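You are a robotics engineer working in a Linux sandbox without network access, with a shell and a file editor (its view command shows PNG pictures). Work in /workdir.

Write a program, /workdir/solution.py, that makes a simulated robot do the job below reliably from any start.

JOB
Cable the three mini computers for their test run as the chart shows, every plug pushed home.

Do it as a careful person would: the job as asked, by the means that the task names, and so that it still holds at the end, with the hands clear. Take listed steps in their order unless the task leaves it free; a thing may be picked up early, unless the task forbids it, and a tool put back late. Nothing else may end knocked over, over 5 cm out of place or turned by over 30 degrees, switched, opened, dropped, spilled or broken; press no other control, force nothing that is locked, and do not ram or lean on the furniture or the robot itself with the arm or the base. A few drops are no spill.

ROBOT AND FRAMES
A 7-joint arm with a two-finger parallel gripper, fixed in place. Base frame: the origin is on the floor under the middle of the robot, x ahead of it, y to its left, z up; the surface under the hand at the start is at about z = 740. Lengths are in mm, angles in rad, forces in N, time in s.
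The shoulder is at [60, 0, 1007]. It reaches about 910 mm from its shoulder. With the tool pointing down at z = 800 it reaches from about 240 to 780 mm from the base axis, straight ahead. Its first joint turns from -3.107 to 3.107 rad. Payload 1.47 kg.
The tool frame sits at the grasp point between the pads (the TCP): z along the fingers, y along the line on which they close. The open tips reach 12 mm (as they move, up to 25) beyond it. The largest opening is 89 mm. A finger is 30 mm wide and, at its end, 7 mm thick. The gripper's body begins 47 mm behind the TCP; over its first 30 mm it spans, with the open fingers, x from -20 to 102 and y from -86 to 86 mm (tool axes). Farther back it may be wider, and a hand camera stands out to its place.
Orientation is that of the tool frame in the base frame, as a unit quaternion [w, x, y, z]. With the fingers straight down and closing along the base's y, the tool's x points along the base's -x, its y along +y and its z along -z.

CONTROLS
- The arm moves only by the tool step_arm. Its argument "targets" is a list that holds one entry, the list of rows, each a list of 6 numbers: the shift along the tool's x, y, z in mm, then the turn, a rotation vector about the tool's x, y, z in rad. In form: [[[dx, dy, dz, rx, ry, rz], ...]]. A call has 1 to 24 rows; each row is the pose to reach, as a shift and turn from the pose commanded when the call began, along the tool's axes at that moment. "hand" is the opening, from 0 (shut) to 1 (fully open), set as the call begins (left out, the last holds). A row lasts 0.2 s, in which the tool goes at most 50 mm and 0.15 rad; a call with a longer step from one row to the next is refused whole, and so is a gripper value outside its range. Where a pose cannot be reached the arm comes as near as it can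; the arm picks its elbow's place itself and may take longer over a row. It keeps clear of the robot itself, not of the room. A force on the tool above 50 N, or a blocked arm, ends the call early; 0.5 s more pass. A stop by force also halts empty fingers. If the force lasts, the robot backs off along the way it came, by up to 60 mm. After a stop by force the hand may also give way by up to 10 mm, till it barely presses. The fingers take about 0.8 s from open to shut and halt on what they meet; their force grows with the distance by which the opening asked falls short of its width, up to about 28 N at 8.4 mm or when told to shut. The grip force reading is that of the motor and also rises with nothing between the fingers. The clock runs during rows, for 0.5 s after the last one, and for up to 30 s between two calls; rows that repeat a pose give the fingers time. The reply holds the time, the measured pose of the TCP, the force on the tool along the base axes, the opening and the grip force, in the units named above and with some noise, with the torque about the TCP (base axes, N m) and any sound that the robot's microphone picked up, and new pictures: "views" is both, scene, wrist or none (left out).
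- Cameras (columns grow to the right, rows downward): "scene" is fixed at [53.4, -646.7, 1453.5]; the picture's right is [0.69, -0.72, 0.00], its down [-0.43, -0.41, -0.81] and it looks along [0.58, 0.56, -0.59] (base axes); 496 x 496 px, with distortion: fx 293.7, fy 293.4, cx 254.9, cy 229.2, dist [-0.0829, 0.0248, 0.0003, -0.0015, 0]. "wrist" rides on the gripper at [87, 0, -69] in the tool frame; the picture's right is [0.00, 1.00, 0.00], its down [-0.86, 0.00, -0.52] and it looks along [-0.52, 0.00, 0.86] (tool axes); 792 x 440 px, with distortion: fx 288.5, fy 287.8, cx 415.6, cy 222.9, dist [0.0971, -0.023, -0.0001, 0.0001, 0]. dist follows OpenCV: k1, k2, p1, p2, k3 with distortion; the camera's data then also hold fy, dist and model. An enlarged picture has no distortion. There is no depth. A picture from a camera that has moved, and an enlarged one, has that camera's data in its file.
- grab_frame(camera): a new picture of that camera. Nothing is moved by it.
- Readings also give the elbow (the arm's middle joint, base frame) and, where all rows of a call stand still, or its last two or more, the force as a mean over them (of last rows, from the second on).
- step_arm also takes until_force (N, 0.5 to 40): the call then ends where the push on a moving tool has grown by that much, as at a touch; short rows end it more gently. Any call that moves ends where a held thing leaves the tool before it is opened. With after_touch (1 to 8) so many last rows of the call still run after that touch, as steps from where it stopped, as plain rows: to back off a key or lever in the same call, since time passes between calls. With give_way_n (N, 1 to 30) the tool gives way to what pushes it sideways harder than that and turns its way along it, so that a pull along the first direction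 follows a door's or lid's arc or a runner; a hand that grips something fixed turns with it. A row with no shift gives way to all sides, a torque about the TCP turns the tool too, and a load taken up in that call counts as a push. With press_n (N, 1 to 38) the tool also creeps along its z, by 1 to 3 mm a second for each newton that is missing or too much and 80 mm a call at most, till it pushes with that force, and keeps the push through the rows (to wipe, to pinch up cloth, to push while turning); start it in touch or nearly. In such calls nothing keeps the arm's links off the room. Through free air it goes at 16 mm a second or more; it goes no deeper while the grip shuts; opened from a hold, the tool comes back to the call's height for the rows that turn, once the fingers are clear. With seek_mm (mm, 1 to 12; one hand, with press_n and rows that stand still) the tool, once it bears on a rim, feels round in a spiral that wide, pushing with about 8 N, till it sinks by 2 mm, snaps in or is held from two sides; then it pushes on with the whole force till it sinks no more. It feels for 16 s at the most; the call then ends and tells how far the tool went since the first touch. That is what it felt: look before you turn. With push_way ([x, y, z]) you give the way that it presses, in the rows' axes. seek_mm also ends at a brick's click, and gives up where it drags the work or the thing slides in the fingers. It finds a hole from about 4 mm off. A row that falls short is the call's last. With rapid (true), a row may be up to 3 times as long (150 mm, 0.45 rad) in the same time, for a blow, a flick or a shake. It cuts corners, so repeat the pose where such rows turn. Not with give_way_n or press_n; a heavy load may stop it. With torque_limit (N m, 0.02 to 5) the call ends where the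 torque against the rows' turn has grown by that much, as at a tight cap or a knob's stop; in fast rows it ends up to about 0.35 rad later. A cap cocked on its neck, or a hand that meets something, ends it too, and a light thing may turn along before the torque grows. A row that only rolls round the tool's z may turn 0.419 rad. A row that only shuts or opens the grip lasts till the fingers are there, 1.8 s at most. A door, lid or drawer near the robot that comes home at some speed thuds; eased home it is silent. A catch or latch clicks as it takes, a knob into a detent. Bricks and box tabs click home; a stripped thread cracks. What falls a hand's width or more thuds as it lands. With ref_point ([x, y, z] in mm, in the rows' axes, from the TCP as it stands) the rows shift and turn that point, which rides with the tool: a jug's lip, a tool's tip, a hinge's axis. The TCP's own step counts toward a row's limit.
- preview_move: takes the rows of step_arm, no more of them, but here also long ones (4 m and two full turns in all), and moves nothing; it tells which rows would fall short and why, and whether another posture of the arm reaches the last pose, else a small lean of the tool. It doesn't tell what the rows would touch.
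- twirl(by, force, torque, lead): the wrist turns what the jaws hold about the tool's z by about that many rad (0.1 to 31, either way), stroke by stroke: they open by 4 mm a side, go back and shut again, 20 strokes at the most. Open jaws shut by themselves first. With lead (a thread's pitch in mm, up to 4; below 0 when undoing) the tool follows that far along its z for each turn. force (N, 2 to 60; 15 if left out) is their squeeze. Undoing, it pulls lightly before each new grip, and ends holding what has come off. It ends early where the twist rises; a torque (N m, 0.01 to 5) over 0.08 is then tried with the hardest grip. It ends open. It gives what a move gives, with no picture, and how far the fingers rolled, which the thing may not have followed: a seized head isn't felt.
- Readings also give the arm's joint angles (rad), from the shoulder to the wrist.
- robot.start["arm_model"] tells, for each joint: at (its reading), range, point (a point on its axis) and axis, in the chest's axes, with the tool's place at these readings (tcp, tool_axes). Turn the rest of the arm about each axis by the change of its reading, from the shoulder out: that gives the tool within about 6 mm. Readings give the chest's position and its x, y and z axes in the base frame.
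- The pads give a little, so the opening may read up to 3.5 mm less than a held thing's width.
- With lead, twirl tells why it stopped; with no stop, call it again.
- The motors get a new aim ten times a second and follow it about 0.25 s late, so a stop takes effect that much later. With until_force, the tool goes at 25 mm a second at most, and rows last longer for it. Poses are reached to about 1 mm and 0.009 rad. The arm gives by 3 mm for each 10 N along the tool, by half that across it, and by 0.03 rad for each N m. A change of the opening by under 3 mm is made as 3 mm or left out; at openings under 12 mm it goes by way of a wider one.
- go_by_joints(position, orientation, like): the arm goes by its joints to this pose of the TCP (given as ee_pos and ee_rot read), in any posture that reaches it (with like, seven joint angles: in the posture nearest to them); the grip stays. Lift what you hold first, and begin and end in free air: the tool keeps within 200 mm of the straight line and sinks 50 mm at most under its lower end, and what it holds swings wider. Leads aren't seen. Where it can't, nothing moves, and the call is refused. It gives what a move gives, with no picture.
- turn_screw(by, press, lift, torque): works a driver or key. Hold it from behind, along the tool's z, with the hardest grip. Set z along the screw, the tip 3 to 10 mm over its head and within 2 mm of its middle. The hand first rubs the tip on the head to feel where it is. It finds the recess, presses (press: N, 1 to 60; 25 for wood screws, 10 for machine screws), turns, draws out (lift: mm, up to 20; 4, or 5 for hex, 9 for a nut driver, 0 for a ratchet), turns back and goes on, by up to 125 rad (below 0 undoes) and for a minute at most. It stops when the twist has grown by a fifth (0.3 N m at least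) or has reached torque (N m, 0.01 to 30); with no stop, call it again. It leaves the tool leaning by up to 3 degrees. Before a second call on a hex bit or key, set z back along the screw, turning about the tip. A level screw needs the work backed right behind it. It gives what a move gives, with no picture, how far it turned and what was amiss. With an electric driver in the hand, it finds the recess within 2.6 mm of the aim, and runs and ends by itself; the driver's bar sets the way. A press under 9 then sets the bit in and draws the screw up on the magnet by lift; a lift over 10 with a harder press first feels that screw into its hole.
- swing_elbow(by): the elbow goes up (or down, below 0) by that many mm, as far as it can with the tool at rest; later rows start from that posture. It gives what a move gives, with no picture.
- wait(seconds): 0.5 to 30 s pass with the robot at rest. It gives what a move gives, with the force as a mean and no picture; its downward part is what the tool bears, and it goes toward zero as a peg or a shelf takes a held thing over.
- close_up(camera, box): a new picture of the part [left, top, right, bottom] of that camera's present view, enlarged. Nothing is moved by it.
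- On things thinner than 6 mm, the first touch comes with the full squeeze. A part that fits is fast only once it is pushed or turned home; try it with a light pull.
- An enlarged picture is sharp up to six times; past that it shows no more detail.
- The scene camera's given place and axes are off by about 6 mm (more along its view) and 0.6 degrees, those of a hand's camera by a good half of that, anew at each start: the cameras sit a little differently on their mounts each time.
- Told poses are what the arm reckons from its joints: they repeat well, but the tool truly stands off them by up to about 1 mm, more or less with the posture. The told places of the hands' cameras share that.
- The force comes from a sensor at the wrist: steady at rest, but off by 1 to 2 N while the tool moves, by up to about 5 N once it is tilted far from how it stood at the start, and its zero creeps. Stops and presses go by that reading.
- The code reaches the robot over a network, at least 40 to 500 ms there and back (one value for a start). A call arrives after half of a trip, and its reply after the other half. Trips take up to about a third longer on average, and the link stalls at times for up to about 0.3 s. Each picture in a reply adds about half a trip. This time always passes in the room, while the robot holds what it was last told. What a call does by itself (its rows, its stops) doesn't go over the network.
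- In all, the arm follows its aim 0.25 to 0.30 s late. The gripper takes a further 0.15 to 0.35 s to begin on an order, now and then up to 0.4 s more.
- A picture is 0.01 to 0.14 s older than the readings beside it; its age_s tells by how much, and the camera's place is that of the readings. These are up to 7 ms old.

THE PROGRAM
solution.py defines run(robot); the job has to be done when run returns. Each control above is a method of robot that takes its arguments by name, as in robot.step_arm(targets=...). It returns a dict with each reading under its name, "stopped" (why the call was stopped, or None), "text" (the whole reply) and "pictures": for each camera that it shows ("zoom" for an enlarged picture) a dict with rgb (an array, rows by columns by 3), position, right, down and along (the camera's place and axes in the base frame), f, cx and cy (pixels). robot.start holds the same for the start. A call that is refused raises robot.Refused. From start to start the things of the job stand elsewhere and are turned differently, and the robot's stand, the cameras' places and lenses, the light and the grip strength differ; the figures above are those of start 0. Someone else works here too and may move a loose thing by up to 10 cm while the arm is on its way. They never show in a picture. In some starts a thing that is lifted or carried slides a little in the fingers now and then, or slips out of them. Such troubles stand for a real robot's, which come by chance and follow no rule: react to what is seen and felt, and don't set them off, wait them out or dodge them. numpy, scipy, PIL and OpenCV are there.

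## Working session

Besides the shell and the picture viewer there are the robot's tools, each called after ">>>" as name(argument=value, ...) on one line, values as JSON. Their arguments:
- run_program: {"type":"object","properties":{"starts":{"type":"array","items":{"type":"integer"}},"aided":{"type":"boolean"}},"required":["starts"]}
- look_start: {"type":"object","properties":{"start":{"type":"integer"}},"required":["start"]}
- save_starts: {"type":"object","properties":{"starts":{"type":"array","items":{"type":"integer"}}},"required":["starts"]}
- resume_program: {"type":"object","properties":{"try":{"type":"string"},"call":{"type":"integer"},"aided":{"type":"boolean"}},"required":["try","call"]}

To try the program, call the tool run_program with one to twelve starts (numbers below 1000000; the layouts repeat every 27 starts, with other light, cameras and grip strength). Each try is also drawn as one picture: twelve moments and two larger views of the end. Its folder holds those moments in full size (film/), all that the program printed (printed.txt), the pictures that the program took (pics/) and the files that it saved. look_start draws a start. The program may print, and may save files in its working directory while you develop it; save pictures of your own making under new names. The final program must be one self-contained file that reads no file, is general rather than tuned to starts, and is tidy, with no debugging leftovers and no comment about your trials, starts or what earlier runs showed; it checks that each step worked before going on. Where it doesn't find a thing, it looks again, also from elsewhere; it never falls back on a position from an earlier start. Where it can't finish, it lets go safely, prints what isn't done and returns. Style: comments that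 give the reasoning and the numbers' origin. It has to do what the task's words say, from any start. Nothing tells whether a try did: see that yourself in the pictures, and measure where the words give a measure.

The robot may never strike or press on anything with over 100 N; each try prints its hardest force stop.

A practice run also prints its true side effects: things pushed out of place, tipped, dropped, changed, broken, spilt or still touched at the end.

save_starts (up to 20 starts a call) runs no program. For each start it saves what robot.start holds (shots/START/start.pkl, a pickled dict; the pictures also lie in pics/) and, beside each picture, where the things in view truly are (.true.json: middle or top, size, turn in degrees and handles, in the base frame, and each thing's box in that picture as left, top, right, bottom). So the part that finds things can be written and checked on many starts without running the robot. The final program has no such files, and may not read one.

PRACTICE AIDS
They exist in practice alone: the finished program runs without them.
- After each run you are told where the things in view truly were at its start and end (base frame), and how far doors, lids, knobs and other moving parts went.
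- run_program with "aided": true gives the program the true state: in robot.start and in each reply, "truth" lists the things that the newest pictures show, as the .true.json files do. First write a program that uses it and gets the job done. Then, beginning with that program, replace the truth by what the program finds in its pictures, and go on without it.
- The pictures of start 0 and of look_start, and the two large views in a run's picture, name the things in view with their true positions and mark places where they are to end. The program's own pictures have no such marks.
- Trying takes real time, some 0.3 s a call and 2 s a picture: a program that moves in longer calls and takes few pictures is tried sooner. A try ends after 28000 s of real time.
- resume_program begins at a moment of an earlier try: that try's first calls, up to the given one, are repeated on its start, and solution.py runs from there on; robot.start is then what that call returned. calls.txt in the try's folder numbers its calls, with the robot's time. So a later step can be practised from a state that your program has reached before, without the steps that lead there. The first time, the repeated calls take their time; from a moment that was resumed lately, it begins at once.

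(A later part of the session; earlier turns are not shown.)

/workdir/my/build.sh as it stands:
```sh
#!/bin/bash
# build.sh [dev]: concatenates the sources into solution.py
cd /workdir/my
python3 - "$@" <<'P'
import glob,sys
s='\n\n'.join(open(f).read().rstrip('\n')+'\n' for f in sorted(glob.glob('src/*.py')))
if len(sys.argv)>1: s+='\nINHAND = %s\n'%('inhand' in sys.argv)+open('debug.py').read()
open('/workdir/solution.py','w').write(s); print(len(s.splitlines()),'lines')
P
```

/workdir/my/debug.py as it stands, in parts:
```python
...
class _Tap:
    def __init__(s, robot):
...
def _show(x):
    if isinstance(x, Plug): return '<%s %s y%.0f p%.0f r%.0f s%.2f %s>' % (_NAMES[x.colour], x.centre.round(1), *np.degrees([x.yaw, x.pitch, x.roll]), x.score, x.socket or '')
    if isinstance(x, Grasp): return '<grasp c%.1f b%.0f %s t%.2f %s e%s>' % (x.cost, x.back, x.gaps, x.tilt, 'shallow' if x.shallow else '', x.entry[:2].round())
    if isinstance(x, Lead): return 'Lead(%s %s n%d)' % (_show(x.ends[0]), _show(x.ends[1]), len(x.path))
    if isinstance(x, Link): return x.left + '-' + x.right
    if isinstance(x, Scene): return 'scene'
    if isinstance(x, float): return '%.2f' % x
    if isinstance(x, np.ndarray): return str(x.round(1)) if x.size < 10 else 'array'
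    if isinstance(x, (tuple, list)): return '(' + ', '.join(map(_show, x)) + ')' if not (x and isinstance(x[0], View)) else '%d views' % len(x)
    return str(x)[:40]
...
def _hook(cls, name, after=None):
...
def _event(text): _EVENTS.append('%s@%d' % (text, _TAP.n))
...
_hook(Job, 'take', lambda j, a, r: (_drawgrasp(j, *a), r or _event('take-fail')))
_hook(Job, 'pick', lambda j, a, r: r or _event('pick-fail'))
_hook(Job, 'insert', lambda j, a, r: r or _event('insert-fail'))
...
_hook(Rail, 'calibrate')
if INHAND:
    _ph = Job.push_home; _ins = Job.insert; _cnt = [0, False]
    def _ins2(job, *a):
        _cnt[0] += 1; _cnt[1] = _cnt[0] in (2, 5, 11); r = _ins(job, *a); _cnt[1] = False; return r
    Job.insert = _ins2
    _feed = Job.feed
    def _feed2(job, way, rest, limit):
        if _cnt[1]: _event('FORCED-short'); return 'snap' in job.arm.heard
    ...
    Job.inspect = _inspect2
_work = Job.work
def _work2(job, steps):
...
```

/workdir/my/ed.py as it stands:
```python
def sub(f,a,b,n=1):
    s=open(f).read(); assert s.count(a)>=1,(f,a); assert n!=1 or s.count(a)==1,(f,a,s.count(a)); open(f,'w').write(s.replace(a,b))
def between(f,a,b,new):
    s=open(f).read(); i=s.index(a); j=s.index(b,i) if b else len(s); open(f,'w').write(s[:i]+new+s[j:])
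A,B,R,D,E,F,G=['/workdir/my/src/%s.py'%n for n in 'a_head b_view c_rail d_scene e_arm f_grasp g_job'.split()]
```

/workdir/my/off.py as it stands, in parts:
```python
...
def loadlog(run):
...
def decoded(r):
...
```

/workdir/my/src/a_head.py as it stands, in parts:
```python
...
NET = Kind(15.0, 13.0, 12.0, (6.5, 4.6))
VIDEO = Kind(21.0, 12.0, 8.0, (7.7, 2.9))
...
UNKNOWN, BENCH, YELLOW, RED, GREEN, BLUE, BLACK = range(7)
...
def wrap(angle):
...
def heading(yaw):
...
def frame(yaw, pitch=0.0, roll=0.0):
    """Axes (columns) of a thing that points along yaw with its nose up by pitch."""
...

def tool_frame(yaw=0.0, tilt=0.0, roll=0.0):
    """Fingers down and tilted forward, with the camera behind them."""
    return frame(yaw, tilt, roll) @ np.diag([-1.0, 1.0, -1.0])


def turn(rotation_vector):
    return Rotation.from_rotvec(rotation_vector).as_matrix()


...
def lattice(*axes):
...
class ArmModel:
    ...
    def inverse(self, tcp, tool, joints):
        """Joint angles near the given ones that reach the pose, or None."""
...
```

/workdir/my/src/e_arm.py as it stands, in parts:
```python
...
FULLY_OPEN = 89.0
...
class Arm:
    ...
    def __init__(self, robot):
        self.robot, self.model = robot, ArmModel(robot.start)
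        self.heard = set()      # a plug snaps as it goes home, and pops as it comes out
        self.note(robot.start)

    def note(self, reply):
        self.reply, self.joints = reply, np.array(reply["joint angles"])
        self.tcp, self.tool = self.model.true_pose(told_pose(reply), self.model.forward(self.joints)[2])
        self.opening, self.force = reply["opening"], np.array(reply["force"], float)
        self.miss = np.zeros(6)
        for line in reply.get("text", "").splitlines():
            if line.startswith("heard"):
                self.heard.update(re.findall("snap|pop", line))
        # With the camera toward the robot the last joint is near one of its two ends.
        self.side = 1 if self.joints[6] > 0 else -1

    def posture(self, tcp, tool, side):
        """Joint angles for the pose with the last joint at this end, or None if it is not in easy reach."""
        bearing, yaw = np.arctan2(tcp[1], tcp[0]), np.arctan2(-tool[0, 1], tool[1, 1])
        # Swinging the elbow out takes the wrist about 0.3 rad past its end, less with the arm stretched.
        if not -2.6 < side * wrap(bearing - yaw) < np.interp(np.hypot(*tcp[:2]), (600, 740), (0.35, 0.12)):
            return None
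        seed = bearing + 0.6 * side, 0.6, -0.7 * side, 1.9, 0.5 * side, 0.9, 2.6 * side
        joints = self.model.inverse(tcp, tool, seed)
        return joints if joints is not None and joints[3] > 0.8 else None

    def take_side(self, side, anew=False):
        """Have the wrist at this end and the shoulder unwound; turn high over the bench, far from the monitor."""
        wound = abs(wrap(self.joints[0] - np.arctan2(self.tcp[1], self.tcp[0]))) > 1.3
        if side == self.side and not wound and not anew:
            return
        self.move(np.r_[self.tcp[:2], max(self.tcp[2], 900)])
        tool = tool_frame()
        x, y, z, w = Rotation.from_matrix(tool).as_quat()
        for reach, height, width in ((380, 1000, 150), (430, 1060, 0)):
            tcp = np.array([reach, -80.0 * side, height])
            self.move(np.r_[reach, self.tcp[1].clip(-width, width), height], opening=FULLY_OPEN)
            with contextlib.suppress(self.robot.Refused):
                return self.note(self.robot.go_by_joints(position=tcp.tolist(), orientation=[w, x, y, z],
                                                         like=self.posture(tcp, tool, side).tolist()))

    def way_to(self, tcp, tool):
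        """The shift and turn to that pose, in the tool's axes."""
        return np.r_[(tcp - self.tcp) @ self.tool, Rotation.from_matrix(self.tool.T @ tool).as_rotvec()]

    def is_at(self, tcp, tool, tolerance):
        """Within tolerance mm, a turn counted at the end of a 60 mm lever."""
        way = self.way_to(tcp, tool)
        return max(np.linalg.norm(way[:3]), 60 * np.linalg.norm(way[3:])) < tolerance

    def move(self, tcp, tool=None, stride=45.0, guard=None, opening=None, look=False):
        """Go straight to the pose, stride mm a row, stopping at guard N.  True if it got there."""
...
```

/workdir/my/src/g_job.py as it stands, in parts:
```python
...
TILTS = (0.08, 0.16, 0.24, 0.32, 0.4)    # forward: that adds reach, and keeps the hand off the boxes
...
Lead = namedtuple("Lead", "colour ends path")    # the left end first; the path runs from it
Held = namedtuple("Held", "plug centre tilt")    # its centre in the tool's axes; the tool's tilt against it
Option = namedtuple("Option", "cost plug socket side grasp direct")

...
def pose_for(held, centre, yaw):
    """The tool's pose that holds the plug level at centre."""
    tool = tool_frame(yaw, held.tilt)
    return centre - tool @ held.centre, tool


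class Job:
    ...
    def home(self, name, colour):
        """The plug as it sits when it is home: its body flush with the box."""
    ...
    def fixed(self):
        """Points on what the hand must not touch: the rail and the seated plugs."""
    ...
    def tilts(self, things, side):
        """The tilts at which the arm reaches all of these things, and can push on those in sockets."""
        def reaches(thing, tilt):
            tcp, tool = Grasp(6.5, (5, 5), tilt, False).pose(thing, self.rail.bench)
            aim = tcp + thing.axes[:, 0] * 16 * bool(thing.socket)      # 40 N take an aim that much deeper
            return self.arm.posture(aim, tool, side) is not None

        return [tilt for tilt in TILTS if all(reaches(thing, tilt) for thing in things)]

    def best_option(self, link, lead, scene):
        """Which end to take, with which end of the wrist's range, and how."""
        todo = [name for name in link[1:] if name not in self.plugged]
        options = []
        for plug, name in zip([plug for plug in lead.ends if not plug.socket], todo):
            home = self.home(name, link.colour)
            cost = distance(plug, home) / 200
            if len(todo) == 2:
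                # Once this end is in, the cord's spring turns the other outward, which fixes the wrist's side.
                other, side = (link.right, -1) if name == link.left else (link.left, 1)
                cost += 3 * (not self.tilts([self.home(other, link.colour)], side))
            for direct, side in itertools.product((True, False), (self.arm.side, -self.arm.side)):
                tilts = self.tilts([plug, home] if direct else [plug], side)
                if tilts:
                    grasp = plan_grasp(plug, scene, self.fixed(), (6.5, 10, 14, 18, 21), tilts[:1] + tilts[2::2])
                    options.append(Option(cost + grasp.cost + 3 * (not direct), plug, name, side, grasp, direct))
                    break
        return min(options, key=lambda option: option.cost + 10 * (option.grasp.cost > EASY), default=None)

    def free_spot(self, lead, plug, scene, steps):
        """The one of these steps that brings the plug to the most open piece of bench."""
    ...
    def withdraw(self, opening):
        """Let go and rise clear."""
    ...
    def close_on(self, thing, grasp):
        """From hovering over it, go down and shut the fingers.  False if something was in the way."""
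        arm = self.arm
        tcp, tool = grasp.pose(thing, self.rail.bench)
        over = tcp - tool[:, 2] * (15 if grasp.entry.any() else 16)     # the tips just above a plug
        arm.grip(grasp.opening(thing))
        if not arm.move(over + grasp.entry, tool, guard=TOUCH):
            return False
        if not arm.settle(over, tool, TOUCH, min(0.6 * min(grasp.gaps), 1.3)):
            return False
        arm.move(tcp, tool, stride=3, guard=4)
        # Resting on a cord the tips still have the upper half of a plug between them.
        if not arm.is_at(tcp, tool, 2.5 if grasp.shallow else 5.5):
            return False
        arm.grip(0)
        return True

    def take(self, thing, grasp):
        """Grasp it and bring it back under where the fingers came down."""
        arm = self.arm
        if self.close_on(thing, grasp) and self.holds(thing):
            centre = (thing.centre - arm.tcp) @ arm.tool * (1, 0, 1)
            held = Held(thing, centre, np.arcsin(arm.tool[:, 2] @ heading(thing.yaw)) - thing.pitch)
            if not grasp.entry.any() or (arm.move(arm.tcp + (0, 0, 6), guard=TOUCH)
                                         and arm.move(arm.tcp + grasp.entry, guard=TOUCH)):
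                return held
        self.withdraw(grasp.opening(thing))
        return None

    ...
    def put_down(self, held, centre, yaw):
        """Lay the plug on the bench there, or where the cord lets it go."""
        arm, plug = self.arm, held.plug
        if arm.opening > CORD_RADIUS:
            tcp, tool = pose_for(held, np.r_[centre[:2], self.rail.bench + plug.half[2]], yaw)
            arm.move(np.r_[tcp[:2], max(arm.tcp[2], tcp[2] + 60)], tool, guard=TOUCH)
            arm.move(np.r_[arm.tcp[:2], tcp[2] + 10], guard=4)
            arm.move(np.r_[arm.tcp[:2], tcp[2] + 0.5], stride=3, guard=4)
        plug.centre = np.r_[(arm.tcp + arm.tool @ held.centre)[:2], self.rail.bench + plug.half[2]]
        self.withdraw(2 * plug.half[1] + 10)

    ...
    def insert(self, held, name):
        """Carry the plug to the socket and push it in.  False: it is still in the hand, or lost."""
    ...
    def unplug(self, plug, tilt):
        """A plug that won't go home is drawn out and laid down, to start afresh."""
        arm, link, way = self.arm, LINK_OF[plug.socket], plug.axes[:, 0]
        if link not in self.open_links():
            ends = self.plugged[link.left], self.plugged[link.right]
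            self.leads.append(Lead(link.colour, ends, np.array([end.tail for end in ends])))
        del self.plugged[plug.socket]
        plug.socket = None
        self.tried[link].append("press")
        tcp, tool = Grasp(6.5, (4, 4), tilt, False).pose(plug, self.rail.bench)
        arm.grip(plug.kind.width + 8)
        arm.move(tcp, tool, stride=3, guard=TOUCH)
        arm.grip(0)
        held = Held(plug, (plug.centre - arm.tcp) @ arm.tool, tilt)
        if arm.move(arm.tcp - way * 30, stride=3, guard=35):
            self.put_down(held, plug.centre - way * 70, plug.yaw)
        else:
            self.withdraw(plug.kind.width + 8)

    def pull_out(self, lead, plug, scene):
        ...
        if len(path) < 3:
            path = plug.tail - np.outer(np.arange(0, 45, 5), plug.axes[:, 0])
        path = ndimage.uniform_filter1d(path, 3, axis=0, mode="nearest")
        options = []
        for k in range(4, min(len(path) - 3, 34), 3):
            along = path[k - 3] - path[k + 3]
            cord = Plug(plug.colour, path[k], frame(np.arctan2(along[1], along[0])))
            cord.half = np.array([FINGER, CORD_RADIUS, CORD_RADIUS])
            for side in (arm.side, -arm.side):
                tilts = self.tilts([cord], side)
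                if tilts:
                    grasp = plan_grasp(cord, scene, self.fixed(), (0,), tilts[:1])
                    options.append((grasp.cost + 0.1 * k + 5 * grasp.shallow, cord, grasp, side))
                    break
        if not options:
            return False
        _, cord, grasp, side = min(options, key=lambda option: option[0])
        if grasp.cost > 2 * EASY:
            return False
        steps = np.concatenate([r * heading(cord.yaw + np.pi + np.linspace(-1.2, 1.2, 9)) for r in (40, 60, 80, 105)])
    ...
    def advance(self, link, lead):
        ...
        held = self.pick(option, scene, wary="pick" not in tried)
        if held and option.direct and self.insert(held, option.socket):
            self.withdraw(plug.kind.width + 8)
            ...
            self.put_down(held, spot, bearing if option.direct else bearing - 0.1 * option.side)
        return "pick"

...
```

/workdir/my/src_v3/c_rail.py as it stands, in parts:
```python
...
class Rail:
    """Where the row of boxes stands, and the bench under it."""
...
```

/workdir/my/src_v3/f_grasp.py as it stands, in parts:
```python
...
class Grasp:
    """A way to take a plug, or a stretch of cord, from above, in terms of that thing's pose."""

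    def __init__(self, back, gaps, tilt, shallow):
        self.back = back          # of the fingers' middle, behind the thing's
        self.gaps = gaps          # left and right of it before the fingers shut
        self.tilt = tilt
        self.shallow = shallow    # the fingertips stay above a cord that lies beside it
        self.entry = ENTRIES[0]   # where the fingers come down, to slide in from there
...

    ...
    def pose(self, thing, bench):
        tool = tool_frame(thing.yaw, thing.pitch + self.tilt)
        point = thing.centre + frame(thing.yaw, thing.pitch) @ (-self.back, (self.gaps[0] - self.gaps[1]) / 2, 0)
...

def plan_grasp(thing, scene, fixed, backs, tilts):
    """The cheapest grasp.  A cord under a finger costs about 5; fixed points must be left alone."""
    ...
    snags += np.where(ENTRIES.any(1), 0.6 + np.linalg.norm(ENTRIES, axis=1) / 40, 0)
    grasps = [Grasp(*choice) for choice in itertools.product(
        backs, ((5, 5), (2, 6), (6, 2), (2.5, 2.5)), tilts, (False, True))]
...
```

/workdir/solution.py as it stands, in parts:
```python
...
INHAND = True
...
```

View /workdir/my/w.png

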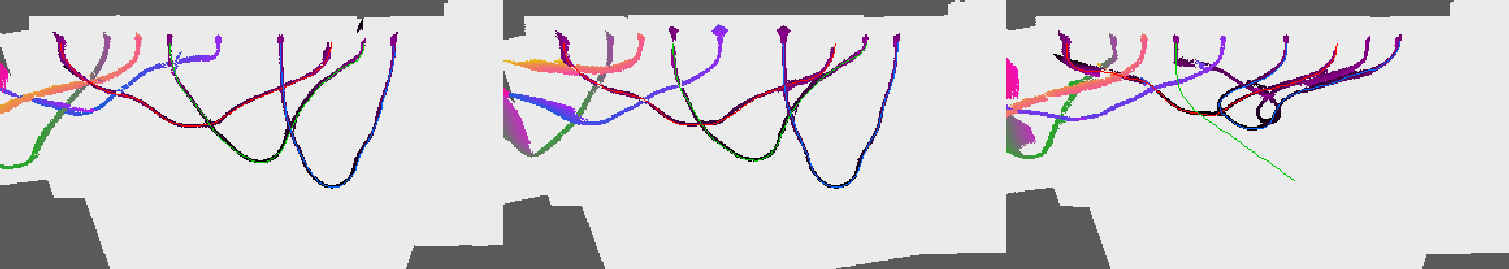

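```bash
cd /workdir/my && cat > fin.py <<'P'
# fin.py RUN [k ...]: the last survey pictures of a run, upright
from off import *
L=loadlog(sys.argv[1]); idx=[i for i,l in enumerate(L) if 'wrist' in l[2].get('pictures',{})][-6:]
ks=[int(k) for k in sys.argv[2:]] or [2,3]
cv2.imwrite('w.png',np.vstack([cv2.resize(decoded(L[idx[k]][2])['pictures']['wrist']['rgb'][::-1,::-1,::-1],None,fx=1.5,fy=1.5,interpolation=cv2.INTER_CUBIC)[130:] for k in ks]))
P
python3 fin.py 013_start44 2 3; python3 tr.py 013_start44 280 600 top | grep -v "^take_stock\|^free_spot\|^ \[\|^enter\|^push_home\|^is_c" | cut -c1-190
```

```text
option  (2.55, <blue [627.6   7.3 746.3] y7 p0 r-0 s0.91 >, NETWORK 3, -1, <grasp c1.7 b6 (5, 5) t0.08  e[ 0. 36.]>, True)
take(<blue [627.7   7.2 746.3] y7 p0 r-0 s0.90 >, <grasp c1.7 b6 (5, 5) t0.08  e[ 0. 36.]>) -> None
option  (2.64, <blue [628.    7.1 746.3] y7 p0 r0 s0.88 >, NETWORK 3, -1, <grasp c1.7 b6 (5, 5) t0.08  e[ 0. 36.]>, True)
take(<blue [554.4  -2.3 742.1] y7 p0 r0 s0.00 >, <grasp c0.2 b0 (5, 5) t0.08  e[0. 0.]>) -> ([ 0.1  0.  24.5], 0.08)
pull_out(Lead(<blue [599.8  60.1 746.3] y7 p0 r0 s0.88 > <blue [632.8 -34.6 746.3] y6 p0 r-0 s0.92 > n79), <blue [599.8  60.1 746.3] y7 p0 r0 s0.88 >, scene) -> True
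option  (1.40, <black [ 563.3 -150.7  745.8] y-5 p0 r-0 s0.93 >, HUB A, 1, <grasp c0.6 b6 (2, 6) t0.08  e[0. 0.]>, True)
take(<black [ 563.3 -150.6  745.8] y-5 p0 r-0 s0.93 >, <grasp c0.6 b6 (2, 6) t0.08  e[0. 0.]>) -> ([-5.9  0.  24.1], 0.08)
insert([-5.9  0.  24.1], 0.08), HUB A) -> True
option  (1.09, <black [ 604.7 -122.1  745.8] y42 p0 r-0 s0.92 >, RED 12V, 1, <grasp c0.2 b6 (5, 5) t0.08  e[0. 0.]>, True)
take(<black [ 604.8 -122.3  745.8] y42 p0 r-0 s0.92 >, <grasp c0.2 b6 (5, 5) t0.08  e[0. 0.]>) -> ([-6.2  0.  20.9], 0.08)
insert([-6.2  0.  20.9], 0.08), RED 12V) -> True
option  (0.86, <black [ 579.7 -401.2  745.8] y-20 p0 r0 s0.97 >, HUB B, 1, <grasp c0.2 b6 (5, 5) t0.08  e[0. 0.]>, True)
take(<black [ 579.7 -401.2  745.8] y-21 p0 r0 s0.98 >, <grasp c0.2 b6 (5, 5) t0.08  e[0. 0.]>) -> ([-6.2 -0.  21.6], 0.08)
insert([-6.2 -0.  21.6], 0.08), HUB B) -> True
option  (23.70, <black [ 635.3 -358.3  745.8] y-48 p0 r0 s0.93 >, GREEN 12V, -1, <grasp c22.3 b6 (5, 5) t0.24  e[-25. -25.]>, True)
take(<black [ 537.9 -269.5  747.9] y-26 p-0 r0 s0.00 >, <grasp c0.2 b0 (5, 5) t0.08  e[0. 0.]>) -> ([ 0.6 -0.  18.9], 0.08)
pull_out(Lead(<black [ 665.2 -299.2  786.9] y0 p0 r0 s0.90 HUB B> <black [ 590.5 -399.7  745.8] y-48 p0 r0 s0.93 > n79), <black [ 590.5 -399.7  745.8] y-48 p0 r0 s0.93 >, scene) -> True
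option  (22.83, <black [ 642.7 -367.2  745.8] y-37 p0 r0 s0.95 >, GREEN 12V, 1, <grasp c21.4 b6 (5, 5) t0.08  e[-17. -17.]>, True)
take(<black [ 604.9 -339.6  744.9] y-37 p-0 r0 s0.00 >, <grasp c1.6 b0 (5, 5) t0.08  e[-17. -17.]>) -> ([ 0.1 -0.  21.6], 0.08)
pull_out(Lead(<black [ 665.2 -299.2  786.9] y0 p0 r0 s0.90 HUB B> <black [ 592.3 -398.4  745.8] y-37 p0 r0 s0.95 > n78), <black [ 592.3 -398.4  745.8] y-37 p0 r0 s0.95 >, scene) -> True
option  (1.97, <black [ 568.5 -423.5  745.8] y-80 p0 r0 s0.88 >, GREEN 12V, -1, <grasp c0.2 b6 (5, 5) t0.08  e[0. 0.]>, True)
take(<black [ 568.5 -423.3  745.8] y-80 p0 r-0 s0.89 >, <grasp c0.2 b6 (5, 5) t0.08  e[0. 0.]>) -> ([-6.6 -0.  21. ], 0.08)
insert([-6.6 -0.  21. ], 0.08), GREEN 12V) -> False
put_down([-6.6 -0.  21. ], 0.08), [ 528.5 -463.5  745.8], -0.72) -> None
option  (4.88, <black [ 513.  -400.3  745.8] y-75 p-0 r-0 s0.95 >, GREEN 12V, -1, <grasp c3.1 b10 (5, 5) t0.40  e[ 0. 24.]>, True)
take(<black [ 513.  -400.3  745.8] y-74 p-0 r-0 s0.97 >, <grasp c3.1 b10 (5, 5) t0.40  e[ 0. 24.]>) -> ([-9.4  0.  29.8], 0.40)
insert([-9.4  0.  29.8], 0.40), GREEN 12V) -> True
option  (1.58, <blue [602.6  58.4 746.3] y10 p0 r-0 s0.96 >, NETWORK 3, -1, <grasp c0.9 b6 (5, 5) t0.40  e[0. 0.]>, True)
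take(<blue [602.6  58.5 746.3] y10 p0 r-0 s0.97 >, <grasp c0.9 b6 (5, 5) t0.40  e[0. 0.]>) -> ([-5.8 -0.  27.5], 0.40)
insert([-5.8 -0.  27.5], 0.40), NETWORK 3) -> True
option  (7.61, <blue [635.3 -30.4 746.3] y-40 p0 r-0 s0.92 >, BLUE NET, -1, <grasp c7.0 b18 (2, 6) t0.40  e[ -0. -24.]>, True)
take(<blue [601.   -0.1 743.1] y-44 p-0 r0 s0.00 >, <grasp c2.0 b0 (5, 5) t0.08  e[-50.   0.]>) -> ([ 1.1 -0.  24.5], 0.08)
pull_out(Lead(<blue [665.1 176.8 786.8] y0 p0 r0 s0.90 NETWORK 3> <blue [532.5 -12.6 746.3] y-40 p0 r-0 s0.92 > n79), <blue [532.5 -12.6 746.3] y-40 p0 r-0 s0.92 >, scene) -> True
option  (2.58, <blue [449.4 -26.4 746.3] y-99 p0 r-0 s0.92 >, BLUE NET, -1, <grasp c1.4 b6 (5, 5) t0.08  e[24.  0.]>, True)
take(<blue [449.4 -26.4 746.3] y-99 p-0 r-0 s0.93 >, <grasp c1.4 b6 (5, 5) t0.08  e[24.  0.]>) -> ([-6.5 -0.  20.9], 0.08)
insert([-6.5 -0.  20.9], 0.08), BLUE NET) -> True
option  (1.97, <yellow [556.  346.5 745.8] y-6 p-0 r0 s0.88 >, MONITOR VIDEO, -1, <grasp c1.4 b6 (5, 5) t0.08  e[24.  0.]>, True)
take(<yellow [555.9 346.6 745.8] y-6 p0 r0 s0.88 >, <grasp c1.4 b6 (5, 5) t0.08  e[24.  0.]>) -> ([-6.3 -0.  21.3], 0.08)
insert([-6.3 -0.  21.3], 0.08), MONITOR VIDEO) -> True
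```

View /workdir/my/w.png

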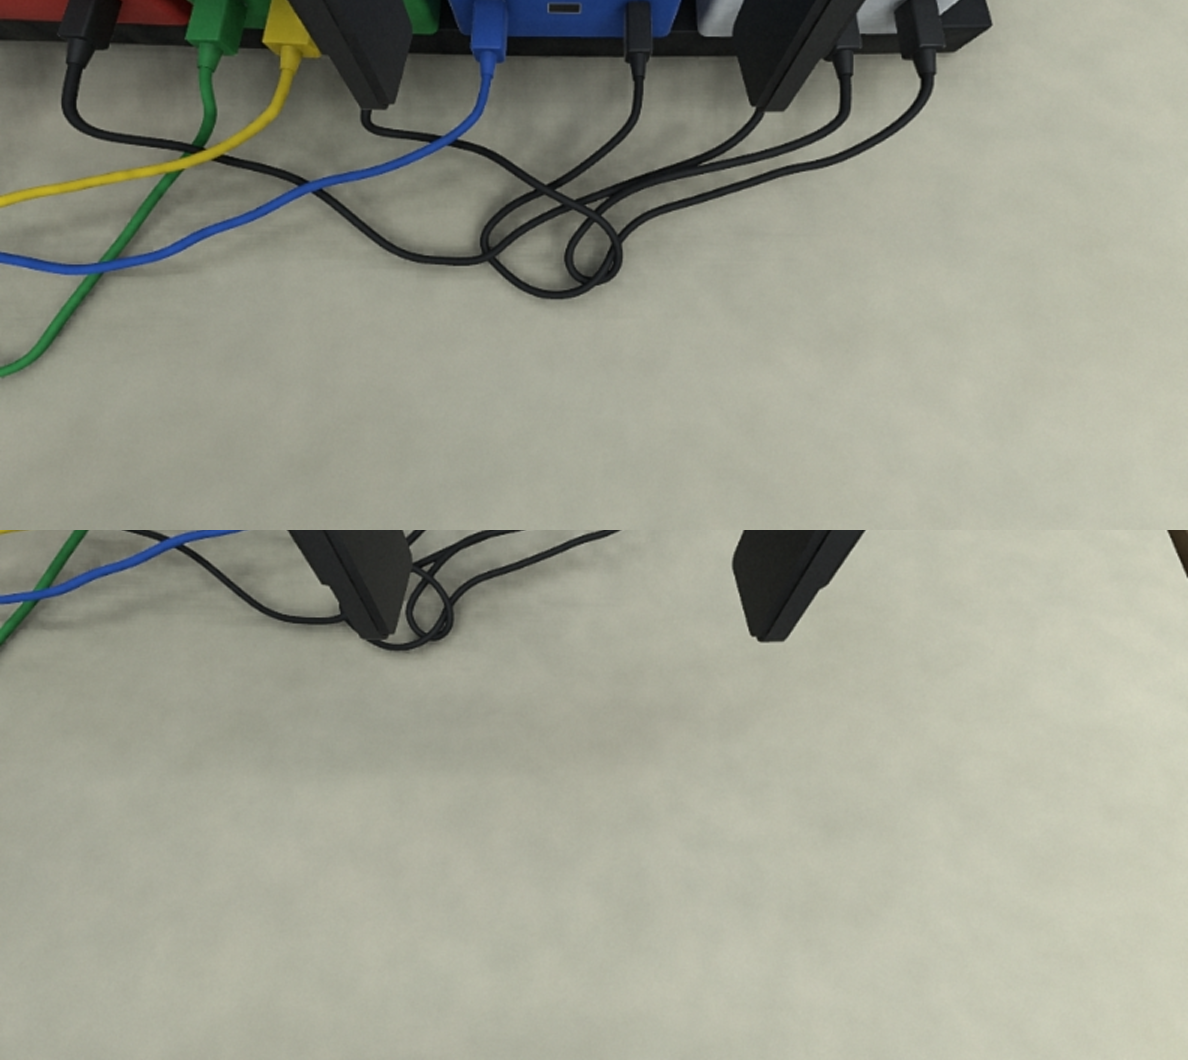

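```bash
cd /workdir/my && cat > p3.py <<'P'
from ed import *
between(A,'def tool_frame','def turn(','''def tool_frame(yaw=0.0, tilt=0.0, roll=0.0, flipped=False):
    """Fingers down and tilted forward, with the camera behind them or, flipped, ahead of them."""
    return frame(yaw, tilt, roll) @ np.diag([1.0, -1.0, -1.0] if flipped else [-1.0, 1.0, -1.0])


''')
sub(E,'''        self.heard = set() ''','''        self.flipped = False
        self.heard = set() ''')
between(E,'''        # With the camera toward the robot''','''    def way_to''','''        self.side = 1 if self.joints[6] > 0 else -1

    def posture(self, tcp, tool, side):
        """Joint angles for the pose, or None if it is not in easy reach.

        With the camera toward the robot the last joint is near one of its two ends: side 1 or -1.
        Side 0 is the middle of its range, where the hand is flipped.
        """
        bearing, yaw = np.arctan2(tcp[1], tcp[0]), np.arctan2(-tool[0, 1], tool[1, 1])
        # Swinging the elbow out takes the wrist about 0.3 rad past its end, less with the arm stretched.
        if side and not -2.6 < side * wrap(bearing - yaw) < np.interp(np.hypot(*tcp[:2]), (600, 740), (0.35, 0.12)):
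            return None
        if not side and abs(wrap(bearing - yaw + np.pi)) > 2.4:
            return None
        seed = bearing + 0.6 * side, 0.6, -0.7 * side, 1.9, 0.5 * side, 0.9, 2.6 * side
        joints = self.model.inverse(tcp, tool, seed)
        return joints if joints is not None and joints[3] > 0.8 else None

    def take_side(self, side, anew=False):
        """Have the wrist at this side and the shoulder unwound; turn high over the bench, far from the monitor."""
        wound = abs(wrap(self.joints[0] - np.arctan2(self.tcp[1], self.tcp[0]))) > 1.3
        if side == self.side and not (wound or anew or self.flipped):
            return
        self.move(np.r_[self.tcp[:2], max(self.tcp[2], 900)])
        tool = tool_frame(flipped=not side)
        x, y, z, w = Rotation.from_matrix(tool).as_quat()
        for reach, height, width in ((380, 1000, 150), (430, 1060, 0)):
            tcp = np.array([reach, -80.0 * side, height])
            self.move(np.r_[reach, self.tcp[1].clip(-width, width), height], opening=FULLY_OPEN)
            with contextlib.suppress(self.robot.Refused):
                self.note(self.robot.go_by_joints(position=tcp.tolist(), orientation=[w, x, y, z],
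                                                  like=self.posture(tcp, tool, side).tolist()))
                self.flipped = not side
                return

''')
sub(F,'def __init__(self, back, gaps, tilt, shallow):','def __init__(self, back, gaps, tilt, shallow=False, flipped=False):')
sub(F,'''        self.tilt = tilt
''','''        self.tilt, self.flipped = tilt, flipped
''')
sub(F,'tool = tool_frame(thing.yaw, thing.pitch + self.tilt)','tool = tool_frame(thing.yaw, thing.pitch + self.tilt, flipped=self.flipped)')
sub(F,'def plan_grasp(thing, scene, fixed, backs, tilts):','def plan_grasp(thing, scene, fixed, backs, tilts, flipped):')
sub(F,'grasps = [Grasp(*choice) for choice','grasps = [Grasp(*choice, flipped) for choice')
sub(G,'''Held = namedtuple("Held", "plug centre tilt")    # its centre in the tool's axes; the tool's tilt against it
Option = namedtuple("Option", "cost plug socket side grasp direct")''','''Held = namedtuple("Held", "plug centre tilt flipped")    # its centre in the tool's axes; the tool's tilt against it
Option = namedtuple("Option", "cost plug socket side grasp")''')
sub(G,'tool = tool_frame(yaw, held.tilt)','tool = tool_frame(yaw, held.tilt, flipped=held.flipped)')
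sub(G,'tcp, tool = Grasp(6.5, (5, 5), tilt, False).pose','tcp, tool = Grasp(6.5, (5, 5), tilt, flipped=not side).pose')
sub(G,'''        return [tilt for tilt in TILTS if all(''','''        # Flipped, it takes 0.3 rad to keep the camera 25 mm clear of the monitor's screen.
        return [tilt for tilt in TILTS[0 if side else 3:] if all(''')
sub(G,'"""Which end to take, with which end of the wrist\'s range, and how."""','"""Which end to take, with the wrist at which side, and how."""')
between(G,'''                cost += 3 * (not self.tilts''','''        return min(options, key=lambda option: option.cost + 10''','''                cost += 2 * (not self.tilts([self.home(other, link.colour)], side))
            for side in (self.arm.side, -self.arm.side, 0):
                tilts = self.tilts([plug, home], side)
                if tilts:
                    grasp = plan_grasp(plug, scene, self.fixed(), (6.5, 10, 14, 18, 21), tilts[::2], not side)
                    options.append(Option(cost + grasp.cost + 1.5 * (not side), plug, name, side, grasp))
                    break
''')
sub(G,'held = Held(thing, centre, np.arcsin(arm.tool[:, 2] @ heading(thing.yaw)) - thing.pitch)','held = Held(thing, centre, np.arcsin(arm.tool[:, 2] @ heading(thing.yaw)) - thing.pitch, grasp.flipped)')
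sub(G,'tcp, tool = Grasp(6.5, (4, 4), tilt, False).pose','tcp, tool = Grasp(6.5, (4, 4), tilt).pose')
sub(G,'held = Held(plug, (plug.centre - arm.tcp) @ arm.tool, tilt)','held = Held(plug, (plug.centre - arm.tcp) @ arm.tool, tilt, False)')
sub(G,'''            for side in (arm.side, -arm.side):
                tilts = self.tilts([cord], side)
                if tilts:
                    grasp = plan_grasp(cord, scene, self.fixed(), (0,), tilts[:1])''','''            for side in (arm.side, -arm.side, 0):
                tilts = self.tilts([cord], side)
                if tilts:
                    grasp = plan_grasp(cord, scene, self.fixed(), (0,), tilts[:1], not side)''')
between(G,'''        if held and option.direct''','''        return "pick"''','''        if held and self.insert(held, option.socket):
            self.withdraw(plug.kind.width + 8)
            return "plug"
        if held:
            steps = lattice(*[np.arange(-120, 121, 20)] * 2, (0,)).reshape(-1, 3)
            self.put_down(held, origin + self.free_spot(lead, plug, scene, steps), plug.yaw)
''')
sub(G,'arm.move(tcp, tool, stride=3, guard=4)','arm.move(tcp, tool, stride=2, guard=4)      # the bench is hard: only 10 mm a second meet it gently')
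sub(G,'''            arm.move(np.r_[arm.tcp[:2], tcp[2] + 10], guard=4)
            arm.move(np.r_[arm.tcp[:2], tcp[2] + 0.5], stride=3, guard=4)''','''            arm.move(np.r_[arm.tcp[:2], tcp[2] + 16], guard=4)
            arm.move(np.r_[arm.tcp[:2], tcp[2] + 2], stride=1.5, guard=4)''')
between('debug.py','if INHAND:','_work = Job.work','''if INHAND:
    _tilts = Job.tilts; _bo = Job.best_option; _cnt = [0, False]
    def _bo2(job, *a):
        _cnt[0] += 1; _cnt[1] = _cnt[0] % 2 == 0; r = _bo(job, *a); _cnt[1] = False; return r
    Job.best_option = _bo2
    Job.tilts = lambda job, things, side: [] if _cnt[1] and side and len(things) == 2 else _tilts(job, things, side)
''')
sub('debug.py',"'shallow' if x.shallow else ''","'shallow' * x.shallow + 'FLIP' * x.flipped")
sub('debug.py',"_hook(Job, 'pick', lambda j, a, r: r or _event('pick-fail'))","_hook(Job, 'pick', lambda j, a, r: (a[0].side or _event('flip'), r or _event('pick-fail')))")
P
python3 p3.py && grep -n "direct\|tilts\[" src/*.py; ./build.sh dev inhand && python3 - <<'P'
from off import *
L=loadlog('013_start41'); 
class Rb: start=L[0][2]
job=Job(Rb); job.rail=Rail(680,-41,740)
for x in (580,680):
  for g in (-90,-41,10,40):
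    job.rail=Rail(x,g,740)
    print(x,g,[(n[:9],job.tilts([job.home(n,BLACK)],0)) for n in ('MONITOR VIDEO','NETWORK 1','GREEN NET','HUB C')])
print(job.arm.posture(np.array([380,0,1000.]),tool_frame(flipped=True),0),job.arm.posture(np.array([430,0,1060.]),tool_frame(flipped=True),0))
P
```

```text
src/g_job.py:44:            eye = np.array([max(x - retreat * (tilt - tilts[0]), self.rail.face(y) - 350),
src/g_job.py:295:                    grasp = plan_grasp(plug, scene, self.fixed(), (6.5, 10, 14, 18, 21), tilts[::2], not side)
src/g_job.py:514:                    grasp = plan_grasp(cord, scene, self.fixed(), (0,), tilts[:1], not side)
1618 lines
580 -90 [('MONITOR V', [0.32, 0.4]), ('NETWORK 1', [0.32, 0.4]), ('GREEN NET', [0.32, 0.4]), ('HUB C', [0.32, 0.4])]
580 -41 [('MONITOR V', [0.32, 0.4]), ('NETWORK 1', [0.32, 0.4]), ('GREEN NET', [0.32, 0.4]), ('HUB C', [0.32, 0.4])]
580 10 [('MONITOR V', [0.32, 0.4]), ('NETWORK 1', [0.32, 0.4]), ('GREEN NET', [0.32, 0.4]), ('HUB C', [0.32, 0.4])]
580 40 [('MONITOR V', [0.32, 0.4]), ('NETWORK 1', [0.32, 0.4]), ('GREEN NET', [0.32, 0.4]), ('HUB C', [0.32, 0.4])]
680 -90 [('MONITOR V', [0.32, 0.4]), ('NETWORK 1', [0.32, 0.4]), ('GREEN NET', [0.32, 0.4]), ('HUB C', [0.32, 0.4])]
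680 -41 [('MONITOR V', [0.32, 0.4]), ('NETWORK 1', [0.32, 0.4]), ('GREEN NET', [0.32, 0.4]), ('HUB C', [0.32, 0.4])]
680 10 [('MONITOR V', [0.32, 0.4]), ('NETWORK 1', [0.32, 0.4]), ('GREEN NET', [0.32, 0.4]), ('HUB C', [0.32, 0.4])]
680 40 [('MONITOR V', [0.32, 0.4]), ('NETWORK 1', [0.32, 0.4]), ('GREEN NET', [0.32, 0.4]), ('HUB C', [0.32, 0.4])]
[-0.   -0.54  0.    2.44  0.    1.24  0.  ] [-0.   -0.37  0.    2.14  0.    1.37  0.  ]
```

```bash
cd /workdir/my; nproc
```

```text
2
```

>>> run_program(starts=[45,46,47,48,49,50])

```text
start 45: the program ran to its end; ended at 1142 s after 509 calls; force stops 0; side effects: none; picture: runs/014_start45/film.png
truly, at the start (base frame, mm): yellow video lead middle [409.0, 187.0, 743.0]; yellow video plug middle [538.0, 190.0, 746.0], turned -98.0 degrees; yellow video plug middle [532.0, 148.0, 746.0], turned -98.0 degrees; red network lead middle [388.0, 23.0, 744.0]; red network plug middle [497.0, 74.0, 746.0], turned -75.0 degrees; red network plug middle [509.0, 34.0, 747.0], turned -77.0 degrees; green network lead middle [504.0, -12.0, 743.0]; green network plug middle [625.0, -8.0, 746.0], turned -98.0 degrees; green network plug middle [619.0, -50.0, 746.0], turned -98.0 degrees; blue network lead middle [463.0, -181.0, 743.0]; blue network plug middle [555.0, -103.0, 746.0], turned -60.0 degrees; blue network plug middle [577.0, -140.0, 746.0], turned -60.0 degrees; black power lead middle [507.0, -292.0, 743.0]; black power plug middle [620.0, -251.0, 746.0], turned -80.0 degrees; black power plug middle [627.0, -293.0, 746.0], turned -80.0 degrees; black power lead middle [422.0, -350.0, 743.0]
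truly, at the end (base frame, mm): yellow video lead middle [589.0, 43.0, 783.0]; yellow video plug middle [665.0, 225.0, 788.0], turned -89.0 degrees; yellow video plug middle [664.0, -141.0, 788.0], turned -93.0 degrees; red network lead middle [555.0, 90.0, 766.0]; red network plug middle [667.0, 148.0, 788.0], turned -90.0 degrees; red network plug middle [667.0, 22.0, 788.0], turned -90.0 degrees; green network lead middle [563.0, 4.0, 766.0]; green network plug middle [667.0, 112.0, 788.0], turned -90.0 degrees; green network plug middle [667.0, -105.0, 788.0], turned -91.0 degrees; blue network lead middle [586.0, -78.0, 775.0]; blue network plug middle [667.0, 76.0, 788.0], turned -89.0 degrees; blue network plug middle [667.0, -232.0, 788.0], turned -91.0 degrees; black power lead middle [585.0, -207.0, 779.0]; black power plug middle [665.0, -51.0, 788.0], turned -89.0 degrees; black power plug middle [665.0, -363.0, 788.0], turned -91.0 degrees; black power lead middle [566.0, -285.0, 767.0]
calls 509 clock 1141.7 flip@75 flip@139 flip@198 flip@266 flip@335 flip@400 pull_out@457 END snaps=14@498 black:A6,B5,C5

start 46: the program ran to its end; ended at 1877 s after 815 calls; force stops 0; side effects: none; picture: runs/014_start46/film.png
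truly, at the start (base frame, mm): yellow video lead middle [423.0, 172.0, 743.0]; yellow video plug middle [512.0, 265.0, 746.0], turned -53.0 degrees; yellow video plug middle [537.0, 231.0, 746.0], turned -53.0 degrees; red network lead middle [357.0, 107.0, 745.0]; red network plug middle [447.0, 186.0, 746.0], turned -56.0 degrees; red network plug middle [464.0, 161.0, 747.0], turned -56.0 degrees; green network lead middle [414.0, 71.0, 744.0]; green network plug middle [534.0, 99.0, 746.0], turned -85.0 degrees; green network plug middle [533.0, 57.0, 746.0], turned -85.0 degrees; blue network lead middle [376.0, -12.0, 743.0]; blue network plug middle [491.0, -43.0, 746.0], turned -115.0 degrees; blue network plug middle [476.0, -82.0, 746.0], turned -116.0 degrees; black power lead middle [323.0, -157.0, 743.0]; black power plug middle [441.0, -136.0, 746.0], turned -90.0 degrees; black power plug middle [441.0, -178.0, 746.0], turned -90.0 degrees; black power lead middle [335.0, -320.0, 743.0]
truly, at the end (base frame, mm): yellow video lead middle [493.0, 91.0, 773.0]; yellow video plug middle [565.0, 275.0, 788.0], turned -88.0 degrees; yellow video plug middle [565.0, -91.0, 788.0], turned -91.0 degrees; red network lead middle [457.0, 142.0, 762.0]; red network plug middle [567.0, 198.0, 788.0], turned -89.0 degrees; red network plug middle [567.0, 71.0, 787.0], turned -90.0 degrees; green network lead middle [468.0, 60.0, 761.0]; green network plug middle [567.0, 162.0, 788.0], turned -88.0 degrees; blue network lead middle [488.0, -28.0, 769.0]; blue network plug middle [567.0, 126.0, 788.0], turned -89.0 degrees; blue network plug middle [567.0, -182.0, 788.0], turned -91.0 degrees; black power lead middle [487.0, -156.0, 773.0]; black power plug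 middle [565.0, -1.0, 788.0], turned -89.0 degrees; black power plug middle [565.0, -313.0, 788.0], turned -91.0 degrees; black power lead middle [466.0, -231.0, 771.0]; black power plug middle [565.0, -128.0, 788.0], turned -89.0 degrees
calls 815 clock 1877.2 flip@82 flip@143 flip@208 insert-fail@211 put_down@213 survey_all@252 survey_all@285 survey_all@329 pull_out@339 recover@339 survey_all@354 insert-fail@386 put_down@392 pull_out@408 pull_out@455 pull_out@474 flip@492 flip@555 flip@617 pull_out@678 pull_out@694 take-fail@712 flip@712 pick-fail@712 pull_out@765 END snaps=14@807 black:A6,B6,C5

start 47: the program ran to its end; ended at 1500 s after 596 calls; force stops 0; side effects: none; picture: runs/014_start47/film.png
truly, at the start (base frame, mm): yellow video lead middle [394.0, 267.0, 743.0]; yellow video plug middle [523.0, 263.0, 746.0], turned -101.0 degrees; yellow video plug middle [515.0, 222.0, 746.0], turned -101.0 degrees; red network lead middle [367.0, 186.0, 743.0]; red network plug middle [475.0, 132.0, 746.0], turned -126.0 degrees; red network plug middle [450.0, 99.0, 746.0], turned -126.0 degrees; green network lead middle [322.0, 2.0, 743.0]; green network plug middle [438.0, 38.0, 746.0], turned -83.0 degrees; green network plug middle [443.0, -4.0, 746.0], turned -83.0 degrees; blue network lead middle [436.0, -56.0, 743.0]; blue network plug middle [512.0, 39.0, 746.0], turned -57.0 degrees; blue network plug middle [535.0, 4.0, 746.0], turned -57.0 degrees; black power lead middle [409.0, -191.0, 743.0]; black power plug middle [519.0, -144.0, 746.0], turned -77.0 degrees; black power plug middle [528.0, -185.0, 746.0], turned -77.0 degrees; black power lead middle [406.0, -261.0, 743.0]
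truly, at the end (base frame, mm): yellow video lead middle [490.0, 91.0, 778.0]; yellow video plug middle [565.0, 275.0, 788.0], turned -89.0 degrees; yellow video plug middle [565.0, -92.0, 788.0], turned -91.0 degrees; red network lead middle [454.0, 134.0, 764.0]; red network plug middle [567.0, 198.0, 788.0], turned -90.0 degrees; red network plug middle [567.0, 71.0, 788.0], turned -90.0 degrees; green network lead middle [462.0, 53.0, 771.0]; green network plug middle [567.0, 162.0, 788.0], turned -90.0 degrees; green network plug middle [567.0, -55.0, 788.0], turned -90.0 degrees; blue network lead middle [488.0, -32.0, 773.0]; blue network plug middle [567.0, 126.0, 788.0], turned -89.0 degrees; blue network plug middle [567.0, -182.0, 788.0], turned -90.0 degrees; black power lead middle [487.0, -157.0, 771.0]; black power plug middle [565.0, -313.0, 788.0], turned -91.0 degrees; black power lead middle [454.0, -320.0, 766.0]; black power plug middle [564.0, -256.0, 788.0], turned -88.0 degrees
calls 596 clock 1499.7 flip@74 flip@133 flip@189 pull_out@258 pull_out@355 take-fail@368 pick-fail@368 pull_out@387 flip@472 pull_out@507 flip@522 END snaps=14@585 black:A6,B5,C5

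start 48: the program ran to its end; ended at 1872 s after 869 calls; force stops 0; side effects: none; picture: runs/014_start48/film.png
truly, at the start (base frame, mm): yellow video lead middle [436.0, 107.0, 743.0]; yellow video plug middle [537.0, 190.0, 746.0], turned -64.0 degrees; yellow video plug middle [556.0, 150.0, 747.0], turned -59.0 degrees; red network lead middle [468.0, 110.0, 746.0]; red network plug middle [587.0, 89.0, 746.0], turned -109.0 degrees; red network plug middle [572.0, 50.0, 747.0], turned -110.0 degrees; green network lead middle [415.0, -65.0, 745.0]; green network plug middle [498.0, 24.0, 746.0], turned -55.0 degrees; green network plug middle [522.0, -10.0, 747.0], turned -51.0 degrees; blue network lead middle [414.0, -115.0, 745.0]; blue network plug middle [533.0, -137.0, 746.0], turned -107.0 degrees; blue network plug middle [516.0, -178.0, 747.0], turned -112.0 degrees; black power lead middle [441.0, -204.0, 743.0]; black power plug middle [557.0, -232.0, 746.0], turned -114.0 degrees; black power plug middle [540.0, -271.0, 746.0], turned -114.0 degrees; black power lead middle [361.0, -309.0, 743.0]
truly, at the end (base frame, mm): yellow video lead middle [555.0, 37.0, 784.0]; yellow video plug middle [615.0, 225.0, 788.0], turned -88.0 degrees; yellow video plug middle [615.0, -141.0, 788.0], turned -92.0 degrees; red network lead middle [510.0, 68.0, 765.0]; red network plug middle [616.0, 149.0, 788.0], turned -90.0 degrees; red network plug middle [617.0, 21.0, 788.0], turned -90.0 degrees; green network lead middle [529.0, -24.0, 772.0]; green network plug middle [617.0, 112.0, 788.0], turned -89.0 degrees; green network plug middle [617.0, -106.0, 788.0], turned -90.0 degrees; blue network lead middle [539.0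, -72.0, 772.0]; blue network plug middle [617.0, 76.0, 788.0], turned -89.0 degrees; blue network plug middle [617.0, -232.0, 788.0], turned -92.0 degrees; black power lead middle [536.0, -207.0, 774.0]; black power plug middle [615.0, -51.0, 788.0], turned -89.0 degrees; black power plug middle [615.0, -363.0, 788.0], turned -91.0 degrees; black power lead middle [520.0, -284.0, 763.0]
calls 869 clock 1872.3 flip@72 flip@135 flip@170 pull_out@222 pull_out@250 flip@268 press_again@314 take-fail@367 flip@367 pick-fail@367 take-fail@385 pick-fail@385 take-fail@400 pull_out@400 pull_out@418 survey_all@433 flip@463 insert-fail@463 put_down@466 pull_out@485 flip@503 flip@565 flip@630 pull_out@694 insert-fail@706 put_down@712 survey_all@727 flip@749 insert-fail@749 put_down@751 pull_out@773 flip@791 doubt:MONITOR VIDEO,NETWORK 2@819 press_again@839 press_again@858 END snaps=14@858 black:A5,B7,C4

start 49: the program ran to its end; ended at 1096 s after 498 calls; force stops 0; side effects: none; picture: runs/014_start49/film.png
truly, at the start (base frame, mm): yellow video lead middle [415.0, 322.0, 743.0]; yellow video plug middle [544.0, 317.0, 746.0], turned -102.0 degrees; yellow video plug middle [535.0, 277.0, 746.0], turned -101.0 degrees; red network lead middle [437.0, 192.0, 743.0]; red network plug middle [542.0, 253.0, 746.0], turned -75.0 degrees; red network plug middle [563.0, 183.0, 747.0], turned -80.0 degrees; green network lead middle [506.0, 152.0, 744.0]; green network plug middle [622.0, 116.0, 746.0], turned -121.0 degrees; green network plug middle [602.0, 78.0, 746.0], turned -115.0 degrees; blue network lead middle [424.0, 26.0, 743.0]; blue network plug middle [542.0, -2.0, 746.0], turned -113.0 degrees; blue network plug middle [525.0,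 -40.0, 746.0], turned -113.0 degrees; black power lead middle [479.0, -194.0, 743.0]; black power plug middle [576.0, -125.0, 746.0], turned -65.0 degrees; black power plug middle [594.0, -163.0, 746.0], turned -65.0 degrees; black power lead middle [520.0, -313.0, 743.0]
truly, at the end (base frame, mm): yellow video lead middle [590.0, 141.0, 779.0]; yellow video plug middle [665.0, 325.0, 788.0], turned -89.0 degrees; yellow video plug middle [665.0, -42.0, 788.0], turned -91.0 degrees; red network lead middle [555.0, 173.0, 764.0]; red network plug middle [667.0, 248.0, 788.0], turned -89.0 degrees; red network plug middle [667.0, 121.0, 788.0], turned -90.0 degrees; green network lead middle [633.0, 131.0, 791.0]; green network plug middle [667.0, 212.0, 788.0], turned -90.0 degrees; green network plug middle [667.0, -5.0, 788.0], turned -92.0 degrees; blue network lead middle [586.0, 21.0, 772.0]; blue network plug middle [667.0, 176.0, 788.0], turned -88.0 degrees; blue network plug middle [667.0, -132.0, 788.0], turned -91.0 degrees; black power lead middle [585.0, -107.0, 779.0]; black power plug middle [665.0, -263.0, 788.0], turned -91.0 degrees; black power lead middle [554.0, -271.0, 766.0]; black power plug middle [665.0, -206.0, 788.0], turned -87.0 degrees
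calls 498 clock 1095.8 flip@73 pull_out@130 flip@174 flip@241 flip@300 flip@356 flip@410 pull_out@444 flip@462 END snaps=14@490 black:A5,B5,C6

start 50: the program ran to its end; ended at 3255 s after 1388 calls; force stops 0; side effects: none; picture: runs/014_start50/film.png
truly, at the start (base frame, mm): yellow video lead middle [451.0, 334.0, 744.0]; yellow video plug middle [562.0, 407.0, 746.0], turned -64.0 degrees; yellow video plug middle [572.0, 366.0, 746.0], turned -63.0 degrees; red network lead middle [432.0, 263.0, 745.0]; red network plug middle [547.0, 276.0, 746.0], turned -96.0 degrees; red network plug middle [555.0, 237.0, 746.0], turned -93.0 degrees; green network lead middle [488.0, 143.0, 743.0]; green network plug middle [603.0, 168.0, 746.0], turned -80.0 degrees; green network plug middle [611.0, 127.0, 746.0], turned -80.0 degrees; blue network lead middle [432.0, 32.0, 743.0]; blue network plug middle [529.0, 104.0, 746.0], turned -64.0 degrees; blue network plug middle [548.0, 66.0, 746.0], turned -63.0 degrees; black power lead middle [417.0, -55.0, 743.0]; black power plug middle [525.0, -3.0, 746.0], turned -75.0 degrees; black power plug middle [536.0, -44.0, 746.0], turned -75.0 degrees; black power lead middle [401.0, -150.0, 743.0]
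truly, at the end (base frame, mm): yellow video lead middle [435.0, 279.0, 753.0]; yellow video plug middle [518.0, 367.0, 751.0], turned -150.0 degrees; yellow video plug middle [540.0, 348.0, 748.0], turned 116.0 degrees; red network lead middle [553.0, 289.0, 766.0]; red network plug middle [667.0, 348.0, 788.0], turned -89.0 degrees; red network plug middle [667.0, 221.0, 788.0], turned -91.0 degrees; green network lead middle [564.0, 209.0, 767.0]; green network plug middle [667.0, 312.0, 788.0], turned -89.0 degrees; green network plug middle [667.0, 94.0, 788.0], turned -91.0 degrees; blue network lead middle [586.0, 122.0, 774.0]; blue network plug middle [667.0, 276.0, 788.0], turned -89.0 degrees; blue network plug middle [667.0, -32.0, 788.0], turned -90.0 degrees; black power lead middle [586.0, -7.0, 775.0]; black power plug middle [665.0, 149.0, 788.0], turned -89.0 degrees; black power plug middle [665.0, -163.0, 788.0], turned -91.0 degrees; black power lead middle [619.0, -80.0, 847.0]
Not done: MONITOR VIDEO to GREEN VIDEO
calls 1388 clock 3255.2 flip@70 flip@131 flip@192 flip@238 flip@269 flip@301 flip@358 pull_out@392 flip@407 press_again@448 pull_out@470 survey_all@506 survey_all@542 doubt:GREEN 12V@553 survey_all@568 press_again@586 survey_all@622 recover@622 survey_all@658 survey_all@694 doubt:HUB B@705 press_again@726 survey_all@762 recover@762 survey_all@777 survey_all@810 survey_all@846 doubt:HUB B@857 press_again@878 survey_all@914 recover@914 survey_all@950 survey_all@965 survey_all@998 doubt:HUB B@1009 press_again@1032 survey_all@1068 recover@1068 survey_all@1104 survey_all@1140 doubt:HUB B@1151 survey_all@1166 press_again@1180 survey_all@1216 recover@1216 survey_all@1252 survey_all@1288 survey_all@1332 recover@1332 survey_all@1347 survey_all@1380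 END snaps=12@1380 black:A5,C221,C5
```

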